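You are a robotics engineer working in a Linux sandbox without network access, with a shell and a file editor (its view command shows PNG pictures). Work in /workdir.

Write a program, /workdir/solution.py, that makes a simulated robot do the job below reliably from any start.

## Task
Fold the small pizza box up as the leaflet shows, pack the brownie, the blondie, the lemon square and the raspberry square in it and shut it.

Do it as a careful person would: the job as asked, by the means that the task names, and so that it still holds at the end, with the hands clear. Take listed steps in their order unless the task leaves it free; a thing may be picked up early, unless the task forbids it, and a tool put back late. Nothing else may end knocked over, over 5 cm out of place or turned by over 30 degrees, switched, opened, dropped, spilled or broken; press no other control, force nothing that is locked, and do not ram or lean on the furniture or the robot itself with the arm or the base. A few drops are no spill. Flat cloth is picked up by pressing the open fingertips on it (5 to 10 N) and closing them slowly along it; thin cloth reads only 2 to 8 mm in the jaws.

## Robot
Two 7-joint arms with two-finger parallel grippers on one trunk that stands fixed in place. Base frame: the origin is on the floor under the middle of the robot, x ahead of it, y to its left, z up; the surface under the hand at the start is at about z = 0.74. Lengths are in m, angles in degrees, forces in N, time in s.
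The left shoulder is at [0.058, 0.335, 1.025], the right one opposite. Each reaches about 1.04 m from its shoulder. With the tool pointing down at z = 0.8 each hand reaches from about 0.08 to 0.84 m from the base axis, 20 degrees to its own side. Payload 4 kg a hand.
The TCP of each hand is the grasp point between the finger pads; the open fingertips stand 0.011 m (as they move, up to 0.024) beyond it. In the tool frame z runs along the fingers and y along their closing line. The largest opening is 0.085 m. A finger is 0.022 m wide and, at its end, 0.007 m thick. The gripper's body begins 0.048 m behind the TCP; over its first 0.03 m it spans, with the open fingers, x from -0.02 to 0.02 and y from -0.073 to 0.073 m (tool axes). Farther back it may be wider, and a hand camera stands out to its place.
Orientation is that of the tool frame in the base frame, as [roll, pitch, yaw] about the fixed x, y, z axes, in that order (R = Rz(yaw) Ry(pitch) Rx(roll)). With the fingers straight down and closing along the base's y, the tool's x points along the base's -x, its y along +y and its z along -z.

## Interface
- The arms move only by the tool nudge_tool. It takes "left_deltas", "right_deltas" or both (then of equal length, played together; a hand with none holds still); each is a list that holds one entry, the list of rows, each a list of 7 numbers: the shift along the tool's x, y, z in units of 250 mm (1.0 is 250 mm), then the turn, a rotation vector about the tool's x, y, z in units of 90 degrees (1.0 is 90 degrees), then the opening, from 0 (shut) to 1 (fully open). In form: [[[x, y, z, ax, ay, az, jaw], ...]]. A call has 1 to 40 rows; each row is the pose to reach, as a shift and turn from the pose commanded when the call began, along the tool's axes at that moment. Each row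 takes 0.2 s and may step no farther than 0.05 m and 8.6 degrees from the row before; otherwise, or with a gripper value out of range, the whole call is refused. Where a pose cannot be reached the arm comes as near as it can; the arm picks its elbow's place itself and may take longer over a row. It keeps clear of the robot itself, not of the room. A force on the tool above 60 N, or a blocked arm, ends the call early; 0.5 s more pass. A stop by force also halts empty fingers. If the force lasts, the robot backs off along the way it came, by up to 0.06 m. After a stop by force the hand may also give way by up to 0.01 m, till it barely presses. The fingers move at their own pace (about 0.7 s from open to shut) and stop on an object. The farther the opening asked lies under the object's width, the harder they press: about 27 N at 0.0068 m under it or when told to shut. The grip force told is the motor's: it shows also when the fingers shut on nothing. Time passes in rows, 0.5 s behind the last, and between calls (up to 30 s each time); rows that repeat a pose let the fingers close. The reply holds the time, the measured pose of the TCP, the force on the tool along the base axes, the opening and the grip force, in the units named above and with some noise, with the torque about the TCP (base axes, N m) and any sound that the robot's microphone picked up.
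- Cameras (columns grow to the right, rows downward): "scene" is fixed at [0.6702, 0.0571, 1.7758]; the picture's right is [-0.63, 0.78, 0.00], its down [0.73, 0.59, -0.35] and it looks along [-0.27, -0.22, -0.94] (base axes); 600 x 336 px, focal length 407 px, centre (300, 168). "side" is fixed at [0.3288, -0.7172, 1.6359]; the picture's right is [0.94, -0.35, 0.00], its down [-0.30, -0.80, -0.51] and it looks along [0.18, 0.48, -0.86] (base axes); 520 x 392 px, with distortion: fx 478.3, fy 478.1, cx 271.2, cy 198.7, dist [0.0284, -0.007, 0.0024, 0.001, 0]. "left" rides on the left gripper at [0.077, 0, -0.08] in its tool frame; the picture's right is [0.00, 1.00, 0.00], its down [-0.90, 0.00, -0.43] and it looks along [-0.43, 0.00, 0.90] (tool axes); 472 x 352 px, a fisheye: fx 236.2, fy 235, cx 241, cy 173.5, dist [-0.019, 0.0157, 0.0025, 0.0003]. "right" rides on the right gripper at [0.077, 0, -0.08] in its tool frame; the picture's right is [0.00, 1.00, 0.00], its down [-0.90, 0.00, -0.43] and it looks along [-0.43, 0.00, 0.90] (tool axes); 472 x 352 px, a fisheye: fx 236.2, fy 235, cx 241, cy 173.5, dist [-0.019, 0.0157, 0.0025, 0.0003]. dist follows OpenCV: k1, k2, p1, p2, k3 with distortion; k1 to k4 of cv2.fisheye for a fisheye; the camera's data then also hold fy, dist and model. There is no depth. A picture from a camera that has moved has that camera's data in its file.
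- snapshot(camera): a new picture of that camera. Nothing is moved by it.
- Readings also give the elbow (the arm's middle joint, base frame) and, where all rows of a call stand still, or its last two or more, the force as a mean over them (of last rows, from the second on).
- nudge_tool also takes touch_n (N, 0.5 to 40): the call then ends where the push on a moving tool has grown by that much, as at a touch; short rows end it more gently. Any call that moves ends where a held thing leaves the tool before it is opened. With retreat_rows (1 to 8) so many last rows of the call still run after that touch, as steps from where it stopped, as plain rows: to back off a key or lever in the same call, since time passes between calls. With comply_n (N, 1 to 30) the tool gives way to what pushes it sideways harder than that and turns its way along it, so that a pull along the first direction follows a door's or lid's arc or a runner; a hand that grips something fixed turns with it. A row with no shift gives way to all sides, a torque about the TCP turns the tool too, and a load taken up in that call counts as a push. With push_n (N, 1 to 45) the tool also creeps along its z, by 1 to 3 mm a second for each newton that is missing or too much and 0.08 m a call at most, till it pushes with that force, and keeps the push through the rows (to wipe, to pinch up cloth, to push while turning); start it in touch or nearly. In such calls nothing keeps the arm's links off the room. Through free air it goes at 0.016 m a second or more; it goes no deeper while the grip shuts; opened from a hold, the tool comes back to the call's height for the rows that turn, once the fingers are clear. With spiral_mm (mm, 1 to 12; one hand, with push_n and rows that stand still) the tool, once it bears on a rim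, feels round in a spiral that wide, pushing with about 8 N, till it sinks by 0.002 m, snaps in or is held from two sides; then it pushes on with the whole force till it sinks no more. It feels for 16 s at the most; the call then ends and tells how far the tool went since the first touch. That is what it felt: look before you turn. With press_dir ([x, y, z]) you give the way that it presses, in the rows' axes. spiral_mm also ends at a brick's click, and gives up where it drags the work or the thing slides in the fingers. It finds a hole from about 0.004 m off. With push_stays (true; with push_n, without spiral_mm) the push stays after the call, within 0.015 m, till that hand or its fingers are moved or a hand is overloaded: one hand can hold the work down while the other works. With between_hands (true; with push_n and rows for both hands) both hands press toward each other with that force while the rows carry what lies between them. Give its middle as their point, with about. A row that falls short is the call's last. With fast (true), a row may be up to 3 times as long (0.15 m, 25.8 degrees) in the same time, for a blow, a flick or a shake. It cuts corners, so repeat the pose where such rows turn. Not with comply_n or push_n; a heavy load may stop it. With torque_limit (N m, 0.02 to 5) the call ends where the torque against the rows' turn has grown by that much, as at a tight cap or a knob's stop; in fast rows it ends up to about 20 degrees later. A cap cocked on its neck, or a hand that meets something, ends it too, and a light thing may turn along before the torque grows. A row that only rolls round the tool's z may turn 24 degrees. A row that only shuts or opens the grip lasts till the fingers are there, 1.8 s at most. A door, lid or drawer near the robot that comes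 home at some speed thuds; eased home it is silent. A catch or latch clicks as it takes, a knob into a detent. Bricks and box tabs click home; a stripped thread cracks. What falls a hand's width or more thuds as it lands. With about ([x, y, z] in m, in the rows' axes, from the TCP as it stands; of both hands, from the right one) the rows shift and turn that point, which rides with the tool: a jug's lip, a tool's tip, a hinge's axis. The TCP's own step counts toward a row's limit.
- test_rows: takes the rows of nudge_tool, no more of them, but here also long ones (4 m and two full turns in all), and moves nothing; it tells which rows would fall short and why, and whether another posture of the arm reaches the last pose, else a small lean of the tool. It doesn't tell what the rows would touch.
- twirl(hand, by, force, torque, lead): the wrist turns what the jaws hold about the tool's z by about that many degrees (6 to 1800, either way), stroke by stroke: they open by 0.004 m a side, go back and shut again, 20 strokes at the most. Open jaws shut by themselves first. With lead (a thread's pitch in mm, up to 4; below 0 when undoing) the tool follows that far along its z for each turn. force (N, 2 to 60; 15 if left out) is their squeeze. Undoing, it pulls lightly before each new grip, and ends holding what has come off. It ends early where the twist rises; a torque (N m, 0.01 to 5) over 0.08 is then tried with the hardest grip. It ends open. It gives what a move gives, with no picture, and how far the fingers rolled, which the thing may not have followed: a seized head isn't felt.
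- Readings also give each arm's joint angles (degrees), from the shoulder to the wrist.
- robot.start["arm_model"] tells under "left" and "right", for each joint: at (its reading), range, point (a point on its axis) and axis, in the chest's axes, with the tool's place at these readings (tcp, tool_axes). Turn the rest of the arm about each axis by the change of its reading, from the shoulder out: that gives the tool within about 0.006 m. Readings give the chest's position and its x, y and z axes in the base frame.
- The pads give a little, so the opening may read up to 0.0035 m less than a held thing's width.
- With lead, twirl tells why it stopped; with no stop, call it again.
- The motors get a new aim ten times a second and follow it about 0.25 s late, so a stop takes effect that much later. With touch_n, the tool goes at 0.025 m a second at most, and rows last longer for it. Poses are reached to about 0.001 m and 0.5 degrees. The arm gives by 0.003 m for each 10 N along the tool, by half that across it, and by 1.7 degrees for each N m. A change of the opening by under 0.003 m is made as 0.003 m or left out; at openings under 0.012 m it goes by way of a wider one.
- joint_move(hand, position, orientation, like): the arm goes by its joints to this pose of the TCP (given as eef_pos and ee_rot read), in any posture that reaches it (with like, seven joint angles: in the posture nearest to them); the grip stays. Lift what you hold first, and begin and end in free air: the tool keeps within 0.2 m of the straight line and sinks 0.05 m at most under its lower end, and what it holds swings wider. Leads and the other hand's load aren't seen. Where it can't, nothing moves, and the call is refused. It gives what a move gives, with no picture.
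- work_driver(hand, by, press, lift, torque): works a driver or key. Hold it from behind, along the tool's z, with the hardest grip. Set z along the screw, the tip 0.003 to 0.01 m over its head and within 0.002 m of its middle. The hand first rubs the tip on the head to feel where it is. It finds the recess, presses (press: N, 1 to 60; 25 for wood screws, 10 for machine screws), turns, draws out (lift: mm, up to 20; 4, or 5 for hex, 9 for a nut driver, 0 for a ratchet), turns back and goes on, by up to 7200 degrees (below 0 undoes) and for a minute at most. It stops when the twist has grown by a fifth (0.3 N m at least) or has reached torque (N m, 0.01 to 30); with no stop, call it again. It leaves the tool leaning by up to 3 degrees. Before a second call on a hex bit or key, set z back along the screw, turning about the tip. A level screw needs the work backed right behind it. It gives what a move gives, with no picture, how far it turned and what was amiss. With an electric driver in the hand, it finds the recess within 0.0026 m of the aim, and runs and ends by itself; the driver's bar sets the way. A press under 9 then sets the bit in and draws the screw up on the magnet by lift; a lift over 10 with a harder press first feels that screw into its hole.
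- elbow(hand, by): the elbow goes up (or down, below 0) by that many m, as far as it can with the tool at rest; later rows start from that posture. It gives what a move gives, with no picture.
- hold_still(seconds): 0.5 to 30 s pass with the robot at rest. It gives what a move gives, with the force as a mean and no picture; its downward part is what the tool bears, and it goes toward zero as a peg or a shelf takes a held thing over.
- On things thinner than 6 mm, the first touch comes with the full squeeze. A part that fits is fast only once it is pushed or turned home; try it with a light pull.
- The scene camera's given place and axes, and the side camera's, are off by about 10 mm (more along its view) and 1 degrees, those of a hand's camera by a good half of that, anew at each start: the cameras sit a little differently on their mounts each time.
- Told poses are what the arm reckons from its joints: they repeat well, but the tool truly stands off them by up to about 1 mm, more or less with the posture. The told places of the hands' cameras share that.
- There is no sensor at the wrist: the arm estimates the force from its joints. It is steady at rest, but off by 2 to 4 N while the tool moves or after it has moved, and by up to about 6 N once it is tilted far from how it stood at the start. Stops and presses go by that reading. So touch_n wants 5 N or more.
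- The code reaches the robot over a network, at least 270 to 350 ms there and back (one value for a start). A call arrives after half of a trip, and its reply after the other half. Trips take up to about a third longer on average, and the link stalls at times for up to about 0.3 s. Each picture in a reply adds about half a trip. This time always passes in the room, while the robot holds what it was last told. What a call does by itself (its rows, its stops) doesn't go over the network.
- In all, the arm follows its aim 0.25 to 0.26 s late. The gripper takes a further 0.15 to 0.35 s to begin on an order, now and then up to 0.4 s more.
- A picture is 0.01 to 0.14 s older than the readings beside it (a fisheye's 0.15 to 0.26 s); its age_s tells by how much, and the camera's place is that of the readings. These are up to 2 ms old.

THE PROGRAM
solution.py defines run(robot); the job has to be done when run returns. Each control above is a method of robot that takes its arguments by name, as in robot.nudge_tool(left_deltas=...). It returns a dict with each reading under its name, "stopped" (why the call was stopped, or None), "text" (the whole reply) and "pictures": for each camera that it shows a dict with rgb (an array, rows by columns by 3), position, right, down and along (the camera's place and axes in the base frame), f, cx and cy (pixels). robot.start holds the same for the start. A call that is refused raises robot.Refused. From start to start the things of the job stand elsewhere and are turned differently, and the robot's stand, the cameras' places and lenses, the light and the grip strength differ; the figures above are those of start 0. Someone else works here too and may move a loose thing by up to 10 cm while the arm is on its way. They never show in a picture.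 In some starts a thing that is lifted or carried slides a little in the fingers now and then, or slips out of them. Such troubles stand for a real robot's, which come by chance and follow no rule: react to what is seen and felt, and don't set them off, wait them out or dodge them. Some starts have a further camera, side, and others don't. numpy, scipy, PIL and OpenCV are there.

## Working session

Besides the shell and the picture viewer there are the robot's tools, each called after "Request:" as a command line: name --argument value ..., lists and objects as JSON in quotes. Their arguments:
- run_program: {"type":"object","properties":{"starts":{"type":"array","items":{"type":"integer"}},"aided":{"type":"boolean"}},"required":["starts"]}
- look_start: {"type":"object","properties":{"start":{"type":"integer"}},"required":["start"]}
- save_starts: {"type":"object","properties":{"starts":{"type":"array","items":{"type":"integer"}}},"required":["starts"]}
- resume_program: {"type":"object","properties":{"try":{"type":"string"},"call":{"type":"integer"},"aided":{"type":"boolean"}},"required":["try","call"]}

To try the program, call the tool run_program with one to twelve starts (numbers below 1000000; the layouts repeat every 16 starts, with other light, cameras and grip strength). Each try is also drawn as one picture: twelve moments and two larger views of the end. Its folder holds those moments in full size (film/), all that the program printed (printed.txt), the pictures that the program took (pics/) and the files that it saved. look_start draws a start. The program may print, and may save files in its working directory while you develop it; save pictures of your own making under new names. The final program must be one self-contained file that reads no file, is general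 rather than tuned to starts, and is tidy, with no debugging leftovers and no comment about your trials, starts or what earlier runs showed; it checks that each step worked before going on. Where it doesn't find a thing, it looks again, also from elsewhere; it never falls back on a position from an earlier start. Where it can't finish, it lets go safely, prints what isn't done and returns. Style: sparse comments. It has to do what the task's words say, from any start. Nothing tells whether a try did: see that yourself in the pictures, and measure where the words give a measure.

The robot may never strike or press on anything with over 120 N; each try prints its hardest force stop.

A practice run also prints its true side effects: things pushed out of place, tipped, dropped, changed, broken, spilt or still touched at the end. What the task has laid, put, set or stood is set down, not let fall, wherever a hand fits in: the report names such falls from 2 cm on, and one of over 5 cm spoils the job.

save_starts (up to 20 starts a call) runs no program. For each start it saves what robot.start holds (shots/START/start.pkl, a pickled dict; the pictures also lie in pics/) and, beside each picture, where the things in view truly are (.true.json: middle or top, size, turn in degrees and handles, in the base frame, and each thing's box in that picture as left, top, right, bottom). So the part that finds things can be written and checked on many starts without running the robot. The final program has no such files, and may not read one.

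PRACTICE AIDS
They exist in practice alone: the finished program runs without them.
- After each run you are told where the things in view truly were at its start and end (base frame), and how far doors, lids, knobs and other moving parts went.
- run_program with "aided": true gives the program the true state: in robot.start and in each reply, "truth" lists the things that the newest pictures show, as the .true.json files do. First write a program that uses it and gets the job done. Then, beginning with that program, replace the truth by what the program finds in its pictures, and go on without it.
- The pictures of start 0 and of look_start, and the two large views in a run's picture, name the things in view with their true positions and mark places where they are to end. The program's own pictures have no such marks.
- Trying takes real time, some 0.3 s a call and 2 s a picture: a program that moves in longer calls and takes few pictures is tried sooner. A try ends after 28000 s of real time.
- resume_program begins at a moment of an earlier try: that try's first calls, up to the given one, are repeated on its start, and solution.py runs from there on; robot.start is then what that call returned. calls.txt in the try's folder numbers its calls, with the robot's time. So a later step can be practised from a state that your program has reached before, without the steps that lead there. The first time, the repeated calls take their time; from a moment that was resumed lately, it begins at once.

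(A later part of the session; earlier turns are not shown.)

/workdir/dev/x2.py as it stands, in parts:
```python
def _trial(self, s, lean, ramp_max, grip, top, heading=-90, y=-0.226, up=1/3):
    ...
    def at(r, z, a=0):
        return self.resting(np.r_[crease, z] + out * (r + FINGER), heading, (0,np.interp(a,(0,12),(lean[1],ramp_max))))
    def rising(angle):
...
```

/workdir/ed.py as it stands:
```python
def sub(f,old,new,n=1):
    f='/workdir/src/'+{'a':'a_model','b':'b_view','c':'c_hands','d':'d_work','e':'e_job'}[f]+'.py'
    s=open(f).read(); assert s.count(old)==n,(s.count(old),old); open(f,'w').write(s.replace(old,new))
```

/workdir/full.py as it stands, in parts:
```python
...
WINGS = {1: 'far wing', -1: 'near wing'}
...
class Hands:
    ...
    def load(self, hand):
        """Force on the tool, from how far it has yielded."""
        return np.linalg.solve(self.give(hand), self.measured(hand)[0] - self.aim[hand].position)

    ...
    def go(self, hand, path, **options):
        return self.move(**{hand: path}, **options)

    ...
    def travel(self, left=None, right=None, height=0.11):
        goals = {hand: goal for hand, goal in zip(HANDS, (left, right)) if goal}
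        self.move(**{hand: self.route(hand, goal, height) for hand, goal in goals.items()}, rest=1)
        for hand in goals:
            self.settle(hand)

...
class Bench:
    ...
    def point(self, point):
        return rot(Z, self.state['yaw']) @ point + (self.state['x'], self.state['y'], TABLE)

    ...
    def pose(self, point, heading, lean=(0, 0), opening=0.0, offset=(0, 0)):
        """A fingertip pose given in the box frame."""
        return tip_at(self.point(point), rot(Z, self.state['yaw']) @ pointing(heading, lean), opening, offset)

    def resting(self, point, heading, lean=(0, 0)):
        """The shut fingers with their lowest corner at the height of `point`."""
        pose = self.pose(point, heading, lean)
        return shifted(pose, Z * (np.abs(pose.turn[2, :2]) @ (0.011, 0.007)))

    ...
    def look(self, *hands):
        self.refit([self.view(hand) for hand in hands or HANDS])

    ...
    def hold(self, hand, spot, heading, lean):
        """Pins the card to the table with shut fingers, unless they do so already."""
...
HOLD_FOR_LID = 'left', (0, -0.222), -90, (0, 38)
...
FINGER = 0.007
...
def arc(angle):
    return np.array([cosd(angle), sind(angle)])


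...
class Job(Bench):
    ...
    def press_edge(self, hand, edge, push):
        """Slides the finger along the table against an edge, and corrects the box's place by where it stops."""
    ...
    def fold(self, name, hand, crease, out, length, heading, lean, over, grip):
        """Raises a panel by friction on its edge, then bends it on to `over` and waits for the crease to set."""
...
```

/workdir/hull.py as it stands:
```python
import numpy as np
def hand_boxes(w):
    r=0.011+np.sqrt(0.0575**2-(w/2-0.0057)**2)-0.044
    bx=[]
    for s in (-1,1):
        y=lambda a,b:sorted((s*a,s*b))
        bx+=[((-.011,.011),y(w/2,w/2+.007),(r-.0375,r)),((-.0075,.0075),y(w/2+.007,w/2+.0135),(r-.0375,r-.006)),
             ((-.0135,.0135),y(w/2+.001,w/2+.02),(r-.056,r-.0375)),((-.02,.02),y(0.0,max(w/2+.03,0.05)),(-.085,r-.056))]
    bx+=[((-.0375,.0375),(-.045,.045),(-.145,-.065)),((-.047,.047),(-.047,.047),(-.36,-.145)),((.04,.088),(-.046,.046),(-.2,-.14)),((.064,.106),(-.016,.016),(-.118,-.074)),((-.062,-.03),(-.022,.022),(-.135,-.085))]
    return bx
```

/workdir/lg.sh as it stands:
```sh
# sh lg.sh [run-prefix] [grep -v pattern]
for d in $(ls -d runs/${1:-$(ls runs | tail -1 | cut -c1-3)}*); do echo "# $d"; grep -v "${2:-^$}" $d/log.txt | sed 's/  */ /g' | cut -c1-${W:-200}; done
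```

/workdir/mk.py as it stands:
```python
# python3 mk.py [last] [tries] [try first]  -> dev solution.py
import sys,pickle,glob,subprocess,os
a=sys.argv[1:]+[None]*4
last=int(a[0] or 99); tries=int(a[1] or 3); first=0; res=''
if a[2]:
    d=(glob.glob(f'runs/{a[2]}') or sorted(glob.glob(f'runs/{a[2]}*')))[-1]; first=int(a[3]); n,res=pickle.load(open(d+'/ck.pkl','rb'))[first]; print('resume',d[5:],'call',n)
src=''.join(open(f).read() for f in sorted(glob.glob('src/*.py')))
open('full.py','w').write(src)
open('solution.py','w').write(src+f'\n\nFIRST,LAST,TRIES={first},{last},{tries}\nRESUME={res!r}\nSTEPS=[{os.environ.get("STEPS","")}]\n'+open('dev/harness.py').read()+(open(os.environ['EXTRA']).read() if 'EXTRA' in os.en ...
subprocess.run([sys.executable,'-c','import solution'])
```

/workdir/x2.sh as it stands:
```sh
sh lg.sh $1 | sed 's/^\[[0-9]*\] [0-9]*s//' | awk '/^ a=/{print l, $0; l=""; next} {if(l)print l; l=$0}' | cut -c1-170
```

Request:
resume_program --try "055_start1" --call 122 --aided true

```text
start 1: the program ran to its end; ended at 338 s after 19 calls; force stops 0; side effects: none; picture: runs/059_start1/film.png
truly, at the start (base frame, m): small pizza box middle [0.498, -0.172, 0.741], turned -157.0 degrees; brownie middle [0.535, 0.147, 0.762], turned 1.0 degrees; small pizza box inside top [0.499, -0.174, 0.743], turned -157.0 degrees; blondie middle [0.621, 0.144, 0.762], turned -6.0 degrees; lemon square middle [0.538, 0.247, 0.762], turned -4.0 degrees; raspberry square middle [0.624, 0.244, 0.762], turned 3.0 degrees; small pizza box back wall middle [0.544, -0.281, 0.741], turned to -0.0 degrees (shut 90.0, open 0.0); small pizza box left side middle [0.602, -0.129, 0.741], turned to 0.0 degrees (shut 90.0, open 0.0);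 small pizza box right side middle [0.395, -0.216, 0.741], turned to 0.0 degrees (shut 90.0, open 0.0); small pizza box front wall middle [0.453, -0.064, 0.741], turned to -0.0 degrees (shut 90.0, open 0.0); small pizza box left back ear middle [0.647, -0.237, 0.741], turned to 0.0 degrees (shut 90.0, open 0.0); small pizza box right back ear middle [0.44, -0.323, 0.741], turned to 0.0 degrees (shut 90.0, open 0.0); small pizza box wall top middle [0.442, -0.038, 0.741], turned to -0.0 degrees (shut 90.0, open 0.0); small pizza box left front ear middle [0.556, -0.021, 0.741], turned to -0.0 degrees (shut 90.0, open 0.0); cooling board middle [0.579, 0.195, 0.745], turned -2.0 degrees; small pizza box right front ear middle [0.35, -0.107, 0.741], turned to -0.0 degrees (shut 90.0, open 0.0)
truly, at the end (base frame, m): small pizza box middle [0.49, -0.139, 0.742], turned -176.0 degrees; brownie middle [0.535, 0.147, 0.762], turned 1.0 degrees; small pizza box inside top [0.491, -0.141, 0.743], turned -176.0 degrees; blondie middle [0.621, 0.144, 0.762], turned -6.0 degrees; lemon square middle [0.538, 0.247, 0.762], turned -4.0 degrees; raspberry square middle [0.624, 0.244, 0.762], turned 3.0 degrees; small pizza box left lid wing middle [0.584, -0.366, 0.761], turned to 102.1 degrees (shut 90.0, open 0.0); small pizza box right lid wing middle [0.406, -0.378, 0.747], turned to 15.1 degrees (shut 90.0, open 0.0); small pizza box lid middle [0.507, -0.368, 0.741], turned to 0.0 degrees (shut 90.0, open 0.0); small pizza box right back ear middle [0.395, -0.256, 0.768], turned to -41.9 degrees (shut 90.0, open 0.0); small pizza box left back ear middle [0.6, -0.243, 0.768], turned to -37.0 degrees (shut 90.0, open 0.0); small pizza box back wall middle [0.499, -0.256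, 0.742], turned to -0.0 degrees (shut 90.0, open 0.0); small pizza box lid flap middle [0.514, -0.475, 0.742], turned to 0.1 degrees (shut 90.0, open 0.0); small pizza box right side middle [0.406, -0.145, 0.767], turned to 94.7 degrees (shut 90.0, open 0.0); small pizza box left side middle [0.575, -0.133, 0.767], turned to 93.3 degrees (shut 90.0, open 0.0); small pizza box right front ear middle [0.379, -0.037, 0.769], turned to -41.9 degrees (shut 90.0, open 0.0)
truly, parts that move: small pizza box back wall turns from 90 (shut) to 0 (open) degrees: -0 at the start, -0.1 to -0 on the way, -0 at the end; small pizza box left side turns from 90 (shut) to 0 (open) degrees: 0 at the start, 0 to 93.3 on the way, 93.3 at the end; small pizza box right side turns from 90 (shut) to 0 (open) degrees: 0 at the start, 0 to 94.7 on the way, 94.7 at the end; small pizza box front wall turns from 90 (shut) to 0 (open) degrees: -0 at the start, -0 to -0 on the way, 0 at the end; small pizza box left back ear turns from 90 (shut) to 0 (open) degrees: 0 at the start, -37 to 0 on the way, -37 at the end; small pizza box right back ear turns from 90 (shut) to 0 (open) degrees: 0 at the start, -41.9 to 0 on the way, -41.9 at the end; small pizza box wall top turns from 90 (shut) to 0 (open) degrees: -0 at the start, -0 to -0 on the way, -0 at the end; small pizza box left front ear turns from 90 (shut) to 0 (open) degrees: -0 at the start, -0 to -0 on the way, -0 at the end
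The box is folded, packed and shut.
```

```bash
cd /workdir; sh x2.sh 059_start1; cat dev/harness.py
```

```text
# runs/059_start1
--- s=-1 lean=(0, 0) ramp=0 grip=21
 press_edge L[0,2,29] hz=1.9 tip=-138.7,-224.1,4.5 
 press_edge L[8,2,24] R[-15,1,9] hz=1.9 tip=-130.6,-223.8,-0.4 
 press_edge L[8,2,24] R[-19,1,8] hz=1.9 tip=-130.4,-223.8,-0.3 
 fold L[8,1,23] R[-17,0,0] hz=1.7 tip=-129.1,-224.2,1.0 nw=2  a=3 nw=2.1 low=1.6 x=0.490 load=[-18.2 -1.6 -2.9]
 fold L[8,1,23] R[-17,1,0] hz=1.7 tip=-128.8,-224.6,3.1 nw=5  a=6 nw=5.0 low=3.7 x=0.490 load=[-18. -2.5 -3. ]
 fold L[8,1,23] R[-17,2,0] hz=1.7 tip=-128.5,-224.6,5.4 nw=8  a=9 nw=7.9 low=5.8 x=0.490 load=[-18.3 -2.6 -2.4]
 fold L[9,1,23] R[-17,2,0] hz=1.7 tip=-128.1,-224.5,7.1 nw=10  a=12 nw=10.3 low=7.6 x=0.490 load=[-18.3 -2.5 -3.3]
 fold L[9,1,23] R[-17,2,-1] hz=1.7 tip=-127.5,-224.7,9.2 nw=13  a=15 nw=13.2 low=9.7 x=0.490 load=[-18.4 -2.8 -3.1]
 fold L[9,1,23] R[-18,1,-1] hz=1.7 tip=-126.7,-224.8,11.3 nw=16  a=18 nw=16.1 low=11.8 x=0.490 load=[-18.4 -3.1 -3. ]
 fold L[9,1,23] R[-19,-1,0] hz=1.7 tip=-125.9,-224.7,13.9 nw=20  a=21 nw=20.0 low=14.6 x=0.490 load=[-18.8 -2.7 -1.3]
 fold L[9,1,23] R[-18,-1,1] hz=1.7 tip=-125.0,-224.7,16.3 nw=23  a=24 nw=23.3 low=16.9 x=0.490 load=[-19.2 -2.7 -0.3]
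 fold L[9,1,23] R[-18,-2,2] hz=1.7 tip=-123.7,-224.8,18.6 nw=27  a=27 nw=26.9 low=19.3 x=0.490 load=[-19. -2.8 0.6]
 fold L[9,1,22] R[-18,-2,3] hz=1.7 tip=-122.2,-224.8,20.8 nw=31  a=30 nw=30.7 low=21.9 x=0.490 load=[-18.7 -2.7 1.4]
 fold L[10,1,23] R[-18,-1,5] hz=1.7 tip=-120.8,-224.8,23.2 nw=34  a=33 nw=34.2 low=24.1 x=0.490 load=[-18.8 -2.6 2.8]
 fold L[10,1,23] R[-17,-1,6] hz=1.7 tip=-119.3,-224.6,25.4 nw=38  a=36 nw=37.8 low=26.3 x=0.490 load=[-18.8 -2.1 3.9]
 fold L[0,2,28] hz=1.7 tip=-135.0,-224.4,20.0 nw=15
 withdraw 
import pickle, sys, base64, zlib, time as _time, traceback
np.set_printoptions(suppress=True, precision=4, linewidth=200)
_TN={'left side':'far side','right side':'near side','left lid wing':'far wing','right lid wing':'near wing','lid flap':'flap','left front ear':'far front ear','left back ear':'far back ear','right front ear':'near front ear','right back ear':'near back ear'}
_L=[]; _P=[]; _CK={}; _T={}; _N=[0]; _J=[None]; _C={}
def _ab(n): return ''.join(w[0] for w in n.split()) if ' ' in n else n
def _upd(truth):
    ch=[]
    for d in truth or []:
        n=d['name']; new={}
        if n=='small pizza box': new=dict(x=d['centre'][0],y=d['centre'][1],yaw=wrap(d['yaw']+180),tilt=d.get('tilt',0))
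        elif n.startswith('small pizza box') and 'now' in d: new={_TN.get(n[16:],n[16:]):d['now']}
        elif n in ('brownie','blondie','lemon square','raspberry square'):
            if n not in _C or np.linalg.norm(np.subtract(_C[n][:3],d['centre']))>.004:
                if n in _C: ch.append(f"{n[:4]}={d['centre']}/{d['yaw']}")
                _C[n]=[*d['centre'],d['yaw']]
        for k,v in new.items():
            tol=.0015 if k in 'xy' else .9 if k in('yaw','tilt') else .45 if k in('wall top','inner wall','front wall') and _T.get('wall top',0)>60 and _T.get('wall top',0)<85 else 1.9
            if abs(_T.get('_'+k,0)-v)>tol: ch.append(f"{_ab(k)}={v:.3f}" if k in 'xy' else f"{_ab(k)}={v:.1f}" if tol==.45 else f"{_ab(k)}={v:.0f}"); _T['_'+k]=v
            _T[k]=v
    return ' '.join(ch)
class _Proxy:
    def __init__(s,r): s.r=r; s.start=r.start; s.Refused=r.Refused
    def __getattr__(s,name):
        def f(**kw):
            if _N[0]>900: raise KeyboardInterrupt
            st=[]; fr=sys._getframe(1)
            while fr:
                if fr.f_code.co_name not in ('call','move','go','work','wait','view','<lambda>','<listcomp>','run','_run','succeeds','f','g','<module>') and fr.f_code.co_filename==f.__code__.co_filename and not fr.f_code.co_name.startswith('_'): st.append(f'{fr.f_code.co_name}')
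                fr=fr.f_back
            st=st or ['x']
            try: r=getattr(s.r,name)(**kw)
            except s.r.Refused as e:
                _N[0]+=1; _L.append(f'REFUSED {st} {e}'); raise
            _N[0]+=1
            ch=_upd(r.get('truth'))
            if name=='snapshot':
                p=dict(r['pictures'][kw['camera']]); p.update(cam=kw['camera'],tag=f'{len(_P)} {st[0]}<{st[min(1,len(st)-1)]}',truth=dict(_T),cakes=dict(_C),state=dict(_J[0].state),mount=_J[0].mounts.get(kw['camera'],np.zeros(6)).copy()); _P.append(p)
                if ch: _L.append(f'[{_N[0]}] snap {len(_P)-1} {ch}')
                return r
            F=' '.join(f"{h[0].upper()}{np.round(r[h+'_wrist_force']).astype(int).tolist()}".replace(' ','') for h in HANDS if np.linalg.norm(r[h+'_wrist_force'])>5.5)
            G=' '.join(f"g{h[0]}={r[h+'_grip_width']:.4f}/{r[h+'_gripper_force']}" for h in HANDS if r[h+'_gripper_force']>0.2 and _J[0].hands.aim[h].opening+r[h+'_grip_width']>0.003)
            if st[0:1] and st[0] in ('press_edge','fold','hold') and 'x' in _T:
                for h in HANDS:
                    p=np.array(r[h+'_eef_pos']); R_=Rotation.from_euler('xyz',r[h+'_ee_rot'],degrees=True).as_matrix()
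                    c=np.array([p+R_@(a,b,fingertip(0)) for a in (-.011,.011) for b in (-.007,.007)])
                    if h==_J[0].holder: G+=f" hz={(c[:,2].min()-TABLE)*1000:.1f}"
                    elif c[:,2].min()<TABLE+.06:
                        q=(c.mean(0)-(_T['x'],_T['y'],0))@rot(Z,_T['yaw']); G+=f" tip={q[0]*1000:.1f},{q[1]*1000:.1f},{(c[:,2].min()-TABLE)*1000:.1f}"
            extra=[l[:160] for l in r['text'].split('\n') if not l.startswith(('time','left_','right_','chest','left joints','right joints','truth')) and 'as much as was asked' not in l and l.strip() and ('heard' in l or 'short' in l or 'reach' in l or 'stopped' in l)]
            if ch or extra or G or st[0] not in ('travel','ready') : _L.append(f"[{_N[0]}] {r['time']:.0f}s {'<'.join(st[:2])} {F} {G} {ch}"+''.join('\n     !! '+l for l in extra))
            return r
        return f
_refit=Bench.refit
def _r2(self,views,spans=(14,9,5,3,3)):
    try: _refit(self,views,spans)
    except Setback: _L.append('   refit FAILED'); raise
    finally:
        s=self.state
        if 'x' in _T:
            e=[(s['x']-_T['x'])*1000,(s['y']-_T['y'])*1000,wrap(s['yaw']-_T['yaw'])]
            _L.append(f"   fit p{len(_P)-1} err {e[0]:.1f} {e[1]:.1f} {e[2]:.1f} sh{_S[0]:.2f} "+' '.join(f"{_ab(k)}={s[k]:.0f}/{_T.get(k,0):.0f}" for k in PANELS if s.get(k) and abs(s[k]-_T.get(k,0))>5))
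Bench.refit=_r2
_S=[0]; _fit=fit
def fit(*a,**k):
    r=_fit(*a,**k); _S[0]=r[1]; return r
_measure=Bench.measure
def _m2(self,name,*a,**k):
    r=_measure(self,name,*a,**k); _L.append(f'   MEASURE {name} {r:.0f} true {_T.get(name,0):.0f}'); return r
Bench.measure=_m2
_init=Job.__init__
def _i2(self,robot):
    _J[0]=self; _init(self,robot)
    if RESUME:
        d=pickle.loads(zlib.decompress(base64.b64decode(RESUME)))
        _N[0]=d.pop('N'); _T.update(d.pop('T')); _C.update(d.pop('C')); h=d.pop('hands')
        self.hands.aim={k:Pose(*v) for k,v in h[0].items()}
        self.hands.told={k:(self.hands.aim[k] if v is None else Pose(*v)) for k,v in h[1].items()}
        for k in HANDS: self.hands.arms[k].__dict__.update(h[2][k])
        d['contact']=d['contact'] and Pose(*d['contact']); self.__dict__.update(d)
Job.__init__=_i2
_steps=Job.steps
def _s2(self):
    def wrapped(i,name,step):
        def g(attempt):
            if not attempt:
                d={k:v for k,v in self.__dict__.items() if k!='hands'}; H=self.hands
                d.update(N=_N[0],T=_T,C=_C,contact=self.contact and tuple(self.contact),hands=({k:tuple(v) for k,v in H.aim.items()},{k:None if v is H.aim[k] else tuple(v) for k,v in H.told.items()},{k:v.__dict__ for k,v in H.arms.items()}))
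                _CK[i]=(_N[0],base64.b64encode(zlib.compress(pickle.dumps(d))).decode())
            _L.append(f'=== {i} {name} (attempt {attempt}) call {_N[0]} t={self.hands.reply["time"]:.0f}')
            if attempt>=TRIES: raise KeyboardInterrupt
            try: step(attempt)
            except Setback as e:
                _L.append(f'   SETBACK {e}')
                if attempt+1>=TRIES and TRIES<3: raise KeyboardInterrupt
                raise
        return g
    a=[(n,wrapped(i,n,s)) for i,(n,s) in enumerate(_steps(self))]
    return [a[i] for i in STEPS] if STEPS else a[FIRST:LAST+1]
Job.steps=_s2
_run=run
def run(robot):
    try:
        _run(_Proxy(robot))
    except KeyboardInterrupt: pass
    except Exception: _L.append(traceback.format_exc())
    finally:
        _L.append('END '+' '.join(f'{_ab(k)}={v:.0f}' for k,v in _T.items() if k[0]!='_' and k not in 'xy')+f' t={_J[0].hands.reply["time"]:.0f} cpu={_time.process_time():.0f}')
        open('log.txt','w').write('\n'.join(_L)+'\n'); pickle.dump(_P,open('pics.pkl','wb')); pickle.dump(_CK,open('ck.pkl','wb'))
```

```bash
cd /workdir; sed -i 's/heading, (0,np.interp(a,(0,12),(lean\[1\],ramp_max))))/heading, (lean[0],np.interp(a,(0,12),(lean[1],ramp_max))))/; s/^VARIANTS=.*/VARIANTS=[(-1,(8,0),0,21,36)]/' dev/x2.py; EXTRA=dev/x2.py python3 mk.py 17 1 055_start1 10; cat dev/dry.py
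```

```text
resume 055_start1 call 122
import sys,pickle,itertools,inspect
sys.path.insert(0,'/workdir')
exec(''.join(open(f'/workdir/src/{f}').read() for f in sorted(__import__('os').listdir('/workdir/src'))))
from hull import hand_boxes
np.set_printoptions(suppress=True, precision=3, linewidth=200)
start=pickle.load(open('/workdir/shots/0/start.pkl','rb'))
def cloud(w):
    P=[]
    for b in hand_boxes(w):
        g=[np.linspace(lo,hi,max(2,int((hi-lo)/.012)+1)) for lo,hi in b]; P.append(np.array(list(itertools.product(*g))))
    return np.vstack(P)
def gap(a,b):
    P=cloud(a.opening)@a.turn.T+a.position; Q=(P-b.position)@b.turn
    return min(np.linalg.norm(np.maximum(np.maximum(np.array(bx)[:,0]-Q,Q-np.array(bx)[:,1]),0),axis=1).min() for bx in hand_boxes(b.opening))
class Fake:
    class Refused(Exception): pass
    def __init__(s):
        s.start=start; s.p={h:Pose(np.array(start[h+'_eef_pos']),Rotation.from_euler('xyz',start[h+'_ee_rot'],degrees=True).as_matrix(),.085) for h in HANDS}
        s.arms={h:Arm(start,h) for h in HANDS}; s.t=0; s.worst={}; s.n=0
    def reply(s):
        s.n+=1
        r={'text':'heard: click','stopped':None,'time':s.t,'pictures':{}}
        for h in HANDS:
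            r[h+'_eef_pos']=s.p[h].position; r[h+'_ee_rot']=Rotation.from_matrix(s.p[h].turn).as_euler('xyz',degrees=True); r[h+'_joint angles']=[0,30,-25,90,0,60,0]; r[h+'_gripper_force']=2; r[h+'_grip_width']=s.p[h].opening
        return r
    def note(s,kind,val,info):
        st=[f.function for f in inspect.stack() if f.function not in ('note','nudge_tool','call','move','go','work','check','<module>','run','<lambda>')]
        ln=[f.lineno for f in inspect.stack() if f.function==st[0]][0]
        k=(CUR[0],kind,'<'.join(st[:2]),ln)
        if k not in s.worst or val<s.worst[k][0]: s.worst[k]=(val,info)
    def check(s,hs):
        if np.linalg.norm(s.p['left'].position-s.p['right'].position)<.4:
            g=gap(s.p['left'],s.p['right'])
            if g<.015: s.note('gap',round(g,3),'')
        for h in hs:
            p=s.p[h]; w=p.position-p.turn[:,2]*.31; sh=np.array([.058,.335*(1 if h=='left' else -1),1.025]); d=np.linalg.norm(w-sh)
            if d>.72: s.note('far '+h,round(.735-d,3),p.position)
            if d<.27: s.note('close '+h,round(d-.243,3),p.position)
            hd=np.degrees(np.arctan2(p.turn[1,0],p.turn[0,0])); az=np.degrees(np.arctan2(*(w-sh)[1::-1])); q=wrap(hd-az)
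            if abs(q)>165: s.note('j7 '+h,round(175-abs(q)),(round(hd),round(az)))
            if p.position[2]<TABLE+.06:
                low=(cloud(p.opening)@p.turn.T+p.position)[:,2]; 
                body=low[cloud(p.opening)[:,2]<-.02].min()-low.min()
                if body<.01: s.note('body '+h,round(body,3),'')
    def nudge_tool(s,left_deltas=None,right_deltas=None,**o):
        base=dict(s.p); D={h:d[0] for h,d in zip(HANDS,(left_deltas,right_deltas)) if d}
        n={len(d) for d in D.values()}; assert len(n)==1 and 1<=max(n)<=40,n
        for i in range(max(n)):
            for h,d in D.items():
                r=np.array(d[i]); b=base[h]; q=Pose(b.position+b.turn@r[:3]*.25,b.turn@rot(r[3:6],90),r[6]*.085)
                if np.linalg.norm(q.position-s.p[h].position)>.05 or Rotation.from_matrix(q.turn.T@s.p[h].turn).magnitude()>np.radians(8.6): s.note('ROW',0,h)
                s.p[h]=q
            s.check(D); s.t+=.2
        s.t+=1.2
        return s.reply()
    def joint_move(s,hand,position,orientation,like):
        s.p[hand]=Pose(np.array(position),Rotation.from_euler('xyz',orientation,degrees=True).as_matrix(),s.p[hand].opening); s.t+=4; return s.reply()
    def hold_still(s,seconds): s.t+=seconds; return s.reply()
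CUR=['']
gx,gy=map(float,sys.argv[1:3]); sx,sy,syaw=map(float,sys.argv[3:6])
Bench.view=lambda s,h:None
Bench.refit=lambda s,*a,**k:None
Bench.measure=lambda s,n,*a,**k:s.state[n]
def _survey(s):
    s.hands.ready(); s.state=dict(x=sx,y=sy,yaw=syaw); s.goal=np.array([gx,gy,0]); s.table=np.ones(GRID.shape[:2],np.uint8); s.clearance=s.table*1.0
Bench.survey=_survey
Hands.load=lambda s,h: np.array([20.,20,30])*np.sign(J.point((0,0,0))*0+ (s.aim[h].position-J.point((0,-.226 if 'wing' in CUR[0] else 0,0))))*[1,1,0]+[0,0,30]
NP=[0]
def _lib(s):
    s.hands.travel(left=s.pose((0, 0.05, 0.14), -90, opening=0.06)); NP[0]+=1
    return SPOTS[NP[0]//2:],[]
Job.look_in_box=_lib
Job.cakes_near=lambda s,m,r:[Cake(1,np.array([x,y,TABLE+.034]),10,0) for x in (.4,.49) for y in (.12,.21)]
class _V:
    def hide(s,p): pass
Bench.view=lambda s,h:_V()
fit=lambda v,s,*a,**k:(s,1)
Job.press_edge=lambda s,hand,edge,push: s.work(hand,[edge],[-push])
R=Fake(); J=Job(R)
for name,step in J.steps():
    CUR[0]=name; t=R.t
    step(0)
J.withdraw(); print('\ntotal',R.t,R.n)
for k,v in R.worst.items():
    if k[1] not in('gap',) or len(sys.argv)>6: print(*k[:3],*v)
```

Request:
resume_program --try "055_start1" --call 122 --aided true

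```text
start 1: the program ran to its end; ended at 338 s after 19 calls; force stops 0; side effects: none; picture: runs/060_start1/film.png
truly, at the start (base frame, m): small pizza box middle [0.498, -0.172, 0.741], turned -157.0 degrees; brownie middle [0.535, 0.147, 0.762], turned 1.0 degrees; small pizza box inside top [0.499, -0.174, 0.743], turned -157.0 degrees; blondie middle [0.621, 0.144, 0.762], turned -6.0 degrees; lemon square middle [0.538, 0.247, 0.762], turned -4.0 degrees; raspberry square middle [0.624, 0.244, 0.762], turned 3.0 degrees; small pizza box back wall middle [0.544, -0.281, 0.741], turned to -0.0 degrees (shut 90.0, open 0.0); small pizza box left side middle [0.602, -0.129, 0.741], turned to 0.0 degrees (shut 90.0, open 0.0); small pizza box right side middle [0.395, -0.216, 0.741], turned to 0.0 degrees (shut 90.0, open 0.0); small pizza box front wall middle [0.453, -0.064, 0.741], turned to -0.0 degrees (shut 90.0, open 0.0); small pizza box left back ear middle [0.647, -0.237, 0.741], turned to 0.0 degrees (shut 90.0, open 0.0); small pizza box right back ear middle [0.44, -0.323, 0.741], turned to 0.0 degrees (shut 90.0, open 0.0); small pizza box wall top middle [0.442, -0.038, 0.741], turned to -0.0 degrees (shut 90.0, open 0.0); small pizza box left front ear middle [0.556, -0.021, 0.741], turned to -0.0 degrees (shut 90.0, open 0.0); cooling board middle [0.579, 0.195, 0.745], turned -2.0 degrees; small pizza box right front ear middle [0.35, -0.107, 0.741], turned to -0.0 degrees (shut 90.0, open 0.0)
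truly, at the end (base frame, m): small pizza box middle [0.49, -0.139, 0.742], turned -176.0 degrees; brownie middle [0.535, 0.147, 0.762], turned 1.0 degrees; small pizza box inside top [0.49, -0.14, 0.743], turned -176.0 degrees; blondie middle [0.621, 0.144, 0.762], turned -6.0 degrees; lemon square middle [0.538, 0.247, 0.762], turned -4.0 degrees; raspberry square middle [0.624, 0.244, 0.762], turned 3.0 degrees; small pizza box left lid wing middle [0.584, -0.365, 0.761], turned to 102.1 degrees (shut 90.0, open 0.0); small pizza box right lid wing middle [0.405, -0.378, 0.747], turned to 16.5 degrees (shut 90.0, open 0.0); small pizza box lid middle [0.506, -0.368, 0.741], turned to 0.0 degrees (shut 90.0, open 0.0); small pizza box right back ear middle [0.395, -0.255, 0.769], turned to -41.9 degrees (shut 90.0, open 0.0); small pizza box left back ear middle [0.6, -0.242, 0.768], turned to -37.0 degrees (shut 90.0, open 0.0); small pizza box back wall middle [0.498, -0.256, 0.742], turned to -0.0 degrees (shut 90.0, open 0.0); small pizza box lid flap middle [0.514, -0.475, 0.742], turned to 0.1 degrees (shut 90.0, open 0.0); small pizza box right side middle [0.406, -0.145, 0.767], turned to 94.7 degrees (shut 90.0, open 0.0); small pizza box left side middle [0.575, -0.133, 0.767], turned to 93.3 degrees (shut 90.0, open 0.0); small pizza box right front ear middle [0.379, -0.036, 0.769], turned to -41.9 degrees (shut 90.0, open 0.0)
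truly, parts that move: small pizza box back wall turns from 90 (shut) to 0 (open) degrees: -0 at the start, -0.1 to -0 on the way, -0 at the end; small pizza box left side turns from 90 (shut) to 0 (open) degrees: 0 at the start, 0 to 93.3 on the way, 93.3 at the end; small pizza box right side turns from 90 (shut) to 0 (open) degrees: 0 at the start, 0 to 94.7 on the way, 94.7 at the end; small pizza box front wall turns from 90 (shut) to 0 (open) degrees: -0 at the start, -0 to -0 on the way, 0 at the end; small pizza box left back ear turns from 90 (shut) to 0 (open) degrees: 0 at the start, -37 to 0 on the way, -37 at the end; small pizza box right back ear turns from 90 (shut) to 0 (open) degrees: 0 at the start, -41.9 to 0 on the way, -41.9 at the end; small pizza box wall top turns from 90 (shut) to 0 (open) degrees: -0 at the start, -0 to -0 on the way, -0 at the end; small pizza box left front ear turns from 90 (shut) to 0 (open) degrees: -0 at the start, -0 to -0 on the way, -0 at the end
The box is folded, packed and shut.
```

```bash
cd /workdir; sh x2.sh 060_start1
```

```text
# runs/060_start1
--- s=-1 lean=(8, 0) ramp=0 grip=21
 press_edge L[1,1,28] hz=1.9 tip=-137.9,-224.5,5.3 
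 press_edge L[8,2,24] R[-16,1,5] hz=1.9 tip=-131.2,-224.6,-0.7 
 press_edge L[8,2,24] R[-18,1,4] hz=1.9 tip=-130.4,-224.4,-0.8 
 fold L[9,1,23] R[-17,0,0] hz=1.7 tip=-129.4,-225.0,2.1 nw=4  a=3 nw=3.7 low=2.7 x=0.490 load=[-18.1 -3. -0.6]
 fold L[8,1,24] R[-17,-1,0] hz=1.7 tip=-129.2,-225.3,3.5 nw=6  a=6 nw=6.1 low=4.5 x=0.490 load=[-18. -3.7 -2.4]
 fold L[9,1,23] R[-19,-1,0] hz=1.7 tip=-128.7,-225.1,5.7 nw=9  a=9 nw=8.9 low=6.6 x=0.490 load=[-17.7 -3.4 -2.2]
 fold L[10,1,24] R[-18,-2,0] hz=1.7 tip=-128.5,-225.1,7.9 nw=12  a=12 nw=12.0 low=8.8 x=0.490 load=[-18.4 -3.2 -1.6]
 fold L[9,2,23] R[-19,-2,0] hz=1.7 tip=-127.7,-225.2,9.5 nw=14  a=15 nw=14.2 low=10.4 x=0.490 load=[-17.8 -3.6 -3. ]
 fold L[9,1,24] R[-18,-2,0] hz=1.7 tip=-127.1,-225.1,11.8 nw=18  a=18 nw=17.7 low=13.0 x=0.490 load=[-18.2 -3.2 -2.1]
 fold L[10,1,23] R[-18,-3,1] hz=1.7 tip=-126.4,-224.9,14.0 nw=21  a=21 nw=20.6 low=15.0 x=0.490 load=[-18.7 -2.9 -1.4]
 fold L[10,1,23] R[-18,-2,1] hz=1.7 tip=-125.4,-225.1,16.9 nw=25  a=24 nw=24.7 low=17.9 x=0.490 load=[-19. -3.2 1. ]
 fold L[10,1,23] R[-17,-3,3] hz=1.7 tip=-123.9,-224.9,19.3 nw=28  a=27 nw=28.2 low=20.2 x=0.490 load=[-18.7 -2.7 2.1]
 fold L[9,1,23] R[-16,-2,4] hz=1.7 tip=-122.2,-225.1,22.4 nw=33  a=30 nw=33.3 low=23.5 x=0.490 load=[-18.6 -2.9 5.1]
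 fold L[10,1,23] R[-16,-1,6] hz=1.7 tip=-120.5,-224.9,24.4 nw=37  a=33 nw=36.8 low=25.7 x=0.490 load=[-18. -2.6 5.4]
 fold L[10,1,23] R[-16,-1,7] hz=1.7 tip=-119.2,-225.1,26.2 nw=40  a=36 nw=40.4 low=27.8 x=0.490 load=[-17.9 -3. 5.5]
 fold L[1,1,28] hz=1.6 tip=-136.6,-224.6,20.1 nw=16
 withdraw 
```

```bash
cd /workdir; cat > /tmp/p.py <<'EOF'
from ed import sub
sub('d', '''    def pressed(self, hand, pose, force):''', '''    def slant(self, hand, point):
        """The least lean toward x that keeps the wrist from coming too near its shoulder."""
        x, y, _ = self.point(point) - self.hands.arms[hand].points[1]
        return max(0, np.sqrt(max(0, 0.262 ** 2 - y ** 2)) - x) * 172

    def pressed(self, hand, pose, force):''')
sub('e', '''            cramped = max(0, 0.32 - self.point(point)[0]) if hand == 'right' else 0
            return self.pose(point, heading, (185 * cramped, 0))''', '''            return self.pose(point, heading, (self.slant(hand, point), 0))''')
sub('e', '''        """Raises a panel by friction on its edge, then bends it on to `over` and waits for the crease to set."""
        hands, out = self.hands, np.r_[out, 0.0]

        def at(r, z):
            return self.resting(np.r_[crease, z] + out * (r + FINGER), heading, lean)
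''', '''        """Raises a panel by friction on its edge, then bends it on to `over` and waits for the crease to set.

        The finger's whole width has to bear on the edge at first, so the hand takes its `lean` only on the way up.
        """
        hands, out = self.hands, np.r_[out, 0.0]
        slant = self.slant(hand, np.r_[crease, 0] + out * (length + FINGER))

        def at(r, z, angle):
            share = np.interp(angle, (40, 90), (0, 1))
            return self.resting(np.r_[crease, z] + out * (r + FINGER), heading, (slant * (1 - share), lean * share))
''')
sub('e', "at(*arc(angle) * (length - 0.009 * (1 - share))), force)", "at(*arc(angle) * (length - 0.009 * (1 - share)), angle), force)")
sub('e', "return self.pose(np.r_[crease, z] + out * (r + FINGER), heading, lean)", "return self.pose(np.r_[crease, z] + out * (r + FINGER), heading, (0, lean))")
sub('e', '''        start = self.state.get(name, 0)
        flat = start < 30
        r, z = arc(0 if flat else start) * length + (0.006, 0 if flat else -0.012)
        hands.travel(**{hand: at(r, max(z, 0) + 0.025)})
        self.look()
        if flat:
            self.press_edge(hand, at(length, 0), out * grip)''', '''        flat = self.state.get(name, 0) < 30
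        start = 0 if flat else self.state[name]
        r, z = arc(start) * length + (0.006, 0 if flat else -0.012)
        hands.travel(**{hand: at(r, max(z, 0) + 0.025, start)})
        self.look()
        if flat:
            self.press_edge(hand, at(length, 0, 0), out * grip)''')
sub('e', "hands.go(hand, at(r, z), step=0.01)", "hands.go(hand, at(r, z, start), step=0.01)")
sub('e', "[at(length * 0.45, 0.07)]", "[at(length * 0.45, 0.07, 90)]")
sub('e', "heading, (0, 0), 174, 20", "heading, 0, 174, 20")
sub('e', "-90, (0, -21), 168, 21", "-90, -21, 168, 21")
sub('e', "FLAP_LENGTH, 0, (0, 0), 112", "FLAP_LENGTH, 0, 0, 112")
EOF
python3 /tmp/p.py 2>&1 || PYTHONPATH=. python3 /tmp/p.py; python3 - <<'EOF'
import pickle
s=pickle.load(open('/workdir/shots/0/start.pkl','rb'))
print(s['arm_model']['right']['point'][:2], s['arm_model']['left']['point'][:2], s['chest position'])
EOF
python3 dev/dry.py .37 -.218 .42 -.2 10 g | grep -E "wing|ear|flap|side"; python3 dev/dry.py .495 -.126 .45 -.2 10 g | grep -E "wing|ear|flap|side"
```

```text
[[0.06, -0.33, -0.1284], [0.0585, -0.3352, 0.0]] [[0.06, 0.33, -0.1284], [0.0576, 0.3348, 0.0]] [0.0001, 0.0, 1.0246]
near side gap fold<side 0.005 
near side gap fold<side 0.005 
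far side gap travel<park 0.008 
far side gap fold<side 0.0 
far side gap fold<side 0.0 
near back ear close right ear 0.024 [ 0.239 -0.308  0.778]
near back ear close right ear 0.025 [ 0.247 -0.335  0.779]
far wing gap fold<wing 0.0 
far wing gap fold<wing 0.0 
near wing gap travel<fold 0.011 
near wing close right travel<fold 0.023 [ 0.236 -0.444  0.79 ]
near wing gap fold<wing 0.0 
near wing close right fold<wing 0.023 [ 0.242 -0.444  0.765]
near wing gap fold<wing 0.0 
near wing close right fold<wing 0.026 [ 0.245 -0.445  0.767]
near wing gap fold<wing 0.001 
near wing gap fold<wing 0.0 
near wing gap fold<wing 0.0 
near side gap fold<side 0.005 
near side gap fold<side 0.005 
far side gap travel<park 0.008 
far side gap fold<side 0.0 
far side gap fold<side 0.0 
far wing gap fold<wing 0.0 
far wing gap fold<wing 0.0 
near wing gap fold<wing 0.012 
near wing gap fold<wing 0.01 
near wing gap fold<wing 0.0 
near wing gap fold<wing 0.0 
```

```bash
cd /workdir; sed -i 's/print(\*k\[:3\],\*v)/print(*k,*v)/' dev/dry.py; python3 dev/dry.py .37 -.218 .42 -.2 10 g | grep -E "wing"; python3 dev/dry.py .45 -.165 .42 -.2 10 g | grep -E "wing"; cat src/*.py > full.py; grep -n "self.work(hand\|hands.go(hand" full.py | head -20; cat hull.py
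```

```text
far wing gap fold<wing 817 0.0 
far wing gap fold<wing 819 0.0 
near wing gap travel<fold 504 0.011 
near wing close right travel<fold 504 0.023 [ 0.236 -0.444  0.79 ]
near wing gap fold<wing 807 0.0 
near wing close right fold<wing 807 0.023 [ 0.242 -0.444  0.765]
near wing gap fold<wing 808 0.0 
near wing close right fold<wing 808 0.026 [ 0.245 -0.445  0.767]
near wing gap fold<wing 813 0.001 
near wing gap fold<wing 817 0.0 
near wing gap fold<wing 819 0.0 
far wing gap fold<wing 817 0.0 
far wing gap fold<wing 819 0.0 
near wing gap fold<wing 808 0.012 
near wing gap fold<wing 813 0.01 
near wing gap fold<wing 817 0.0 
near wing gap fold<wing 819 0.0 
730:        self.hands.go(hand, [shifted(self.contact, Z * 0.008), self.contact, self.bracing(0 * Z)], step=0.006)
770:        self.hands.go(hand, shifted(clear, Z * 0.005))
771:        self.work(hand, [self.pressed(hand, clear, Z * 7), self.pressed(hand, edge, push + Z * 7)], [0 * Z, -push],
777:        self.work(hand, [self.pressed(hand, shifted(edge, out * error), push + Z * 4)], [-push], step=0.004)
808:            self.work(hand, *zip(*map(rising, range(4, 33, 4))), step=0.004)
812:            hands.go(hand, at(r, z, start), step=0.01)
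813:        self.work(hand, *zip(*map(rising, np.linspace(min(max(start, 40), 90), 90, 6))), step=0.006)
817:        hands.go(hand, [bending(angle) for angle in np.linspace(95, over, 10)], step=0.008)
819:        hands.go(hand, [bending(angle) for angle in np.linspace(over, 70, 7)] + [at(length * 0.45, 0.07, 90)], step=0.015)
847:            hands.go(hand, inside[1:] + inside[1::-1], step=0.012)
851:        hands.go(hand, [at(-70), at(-45)], step=0.012)
852:        if not hands.go(hand, [at(angle) for angle in range(-30, 61, 15)], step=0.012, touch_n=12):
854:        hands.go(hand, [at(angle, 0.015 + (angle - 60) / 13000) for angle in np.linspace(75, 152, 7)], step=0.012)
856:        hands.go(hand, [at(angle, 0.022) for angle in np.linspace(152, 70, 6)] + [at(70, 0.08)], step=0.015, rest=1)
import numpy as np
def hand_boxes(w):
    r=0.011+np.sqrt(0.0575**2-(w/2-0.0057)**2)-0.044
    bx=[]
    for s in (-1,1):
        y=lambda a,b:sorted((s*a,s*b))
        bx+=[((-.011,.011),y(w/2,w/2+.007),(r-.0375,r)),((-.0075,.0075),y(w/2+.007,w/2+.0135),(r-.0375,r-.006)),
             ((-.0135,.0135),y(w/2+.001,w/2+.02),(r-.056,r-.0375)),((-.02,.02),y(0.0,max(w/2+.03,0.05)),(-.085,r-.056))]
    bx+=[((-.0375,.0375),(-.045,.045),(-.145,-.065)),((-.047,.047),(-.047,.047),(-.36,-.145)),((.04,.088),(-.046,.046),(-.2,-.14)),((.064,.106),(-.016,.016),(-.118,-.074)),((-.062,-.03),(-.022,.022),(-.135,-.085))]
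    return bx
```

```bash
cd /workdir; cat > /tmp/p.py <<'EOF'
from ed import sub
sub('e', '''        self.hold(*HOLD_FOR_LID)
        self.fold(WINGS[s]''', '''        hand, spot, heading, (_, lean) = HOLD_FOR_LID
        self.hold(hand, spot, heading, (round(self.slant('right', (s * 0.132, -0.226, 0))), lean))
        self.fold(WINGS[s]''')
EOF
PYTHONPATH=. python3 /tmp/p.py; python3 dev/dry.py .37 -.218 .42 -.2 10 g | grep -E "wing|flap"; python3 dev/dry.py .41 -.19 .42 -.2 10 g | grep -E "wing|flap"; sh lg.sh 053_start2 | awk '/=== 16/,0' | cut -c1-200 | head -70
```

```text
far wing gap fold<wing 817 0.0 
far wing gap fold<wing 819 0.0 
near wing close right travel<fold 504 0.023 [ 0.236 -0.444  0.79 ]
near wing close right fold<wing 807 0.023 [ 0.242 -0.444  0.765]
near wing close right fold<wing 808 0.026 [ 0.245 -0.445  0.767]
near wing gap fold<wing 808 0.014 
near wing gap fold<wing 813 0.012 
near wing gap fold<wing 817 0.002 
near wing gap fold<wing 819 0.002 
far wing gap fold<wing 817 0.0 
far wing gap fold<wing 819 0.0 
near wing close right travel<fold 504 0.024 [ 0.274 -0.416  0.79 ]
near wing close right fold<wing 807 0.024 [ 0.28  -0.416  0.765]
near wing gap fold<wing 808 0.012 
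near wing gap fold<wing 813 0.011 
near wing gap fold<wing 817 0.0 
near wing gap fold<wing 819 0.0 
=== 16 cake 4 (attempt 0) call 302 t=772
 fit p90 err 1.3 -1.1 -0.5 sh0.94 flap=69/61
[310] 788s pick<pack 
[311] 791s pick<pack 
[312] 794s pick<pack 
[313] 796s pick<pack gl=0.0517/1.0 
[314] 798s pick<pack gl=0.0477/1.8 
[315] 802s carry<pack gl=0.0477/2.2 blon=[0.343, -0.184, 0.819]/-92.0
[317] 807s carry<pack gl=0.0477/1.8 blon=[0.359, 0.186, 0.797]/-126.0
[318] 809s set_down<pack gl=0.0477/1.8 blon=[0.359, 0.186, 0.773]/-126.0
[319] 810s set_down<pack gl=0.0477/2.2 blon=[0.359, 0.186, 0.762]/-126.0
 !! stopped in row 3 (left hand): the held thing left the tool; the commanded pose is now the measured one
[320] 812s set_down<pack 
 SETBACK the box is not where it was
[321] 814s withdraw<regroup 
[323] 822s travel<park gl=0.0000/22.2 
[329] 834s travel<park gr=0.0000/22.3 
 fit p95 err 0.2 -1.6 -0.7 sh1.00 flap=71/61
=== 16 cake 4 (attempt 1) call 329 t=834
 fit p96 err 1.2 -0.7 -0.6 sh1.00 flap=71/61
[339] 859s pick<pack 
[340] 862s pick<pack 
[341] 864s pick<pack 
[342] 866s pick<pack gl=0.0517/0.5 
[343] 868s pick<pack gl=0.0477/2.2 
[344] 873s carry<pack gl=0.0473/2.2 blon=[0.34, -0.183, 0.818]/-92.0
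[346] 878s carry<pack gl=0.0473/1.7 blon=[0.359, 0.186, 0.798]/-126.0
[347] 879s set_down<pack gl=0.0477/2.2 blon=[0.359, 0.187, 0.774]/-126.0
[348] 880s set_down<pack gl=0.0477/2.5 blon=[0.359, 0.187, 0.762]/-126.0
[349] 883s set_down<pack 
 SETBACK the box is not where it was
[350] 884s withdraw<regroup 
[352] 892s travel<park gl=0.0000/20.7 
[358] 905s travel<park gr=0.0000/19.4 
 fit p102 err 0.3 -1.9 -0.7 sh1.00 flap=71/61
=== 16 cake 4 (attempt 2) call 358 t=905
 fit p103 err 1.3 -1.0 -0.6 sh0.94 flap=71/61
[368] 930s pick<pack 
[369] 933s pick<pack 
[370] 935s pick<pack 
[371] 937s pick<pack gl=0.0517/0.8 
[372] 939s pick<pack gl=0.0477/2.0 
[373] 944s carry<pack gl=0.0477/2.2 blon=[0.341, -0.183, 0.82]/-92.0
[375] 949s carry<pack gl=0.0473/1.9 blon=[0.359, 0.187, 0.797]/-126.0
[376] 950s set_down<pack gl=0.0477/2.1 blon=[0.359, 0.187, 0.773]/-126.0
[377] 952s set_down<pack gl=0.0477/2.4 blon=[0.36, 0.187, 0.762]/-126.0
[378] 954s set_down<pack 
 SETBACK the box is not where it was
[379] 955s withdraw<regroup 
[381] 963s travel<park gl=0.0000/19.4 
[387] 975s travel<park gr=0.0000/22.1 
 fit p109 err 0.5 -2.2 -0.8 sh1.00 flap=71/61
=== 16 cake 4 (attempt 3) call 387 t=975
 fit p110 err 1.7 -1.2 -0.6 sh1.00 flap=71/61
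[397] 1000s pick<pack 
[398] 1003s pick<pack 
[399] 1005s pick<pack 
[400] 1007s pick<pack gl=0.0512/0.8 
[401] 1009s pick<pack gl=0.0481/1.7 
[402] 1014s carry<pack gl=0.0481/1.5 blon=[0.342, -0.184, 0.82]/-92.0
[404] 1016s set_down<pack gl=0.0481/1.4 blon=[0.342, -0.183, 0.771]/-92.0
[405] 1018s set_down<pack gl=0.0481/1.4 blon=[0.342, -0.184, 0.759]/-92.0
[406] 1020s set_down<pack blon=[0.343, -0.184, 0.755]/-92.0
 fit p115 err 1.5 -1.1 -0.5 sh0.95 flap=71/61
=== 17 shut the lid (attempt 0) call 408 t=1022
[409] 1026s travel<shut gl=0.0000/21.9 
 fit p117 err 1.4 -1.5 -0.6 sh0.87 flap=71/61
[412] 1029s shut 
[413] 1034s shut yaw=-2 lid=18
[414] 1036s shut bw=90
```

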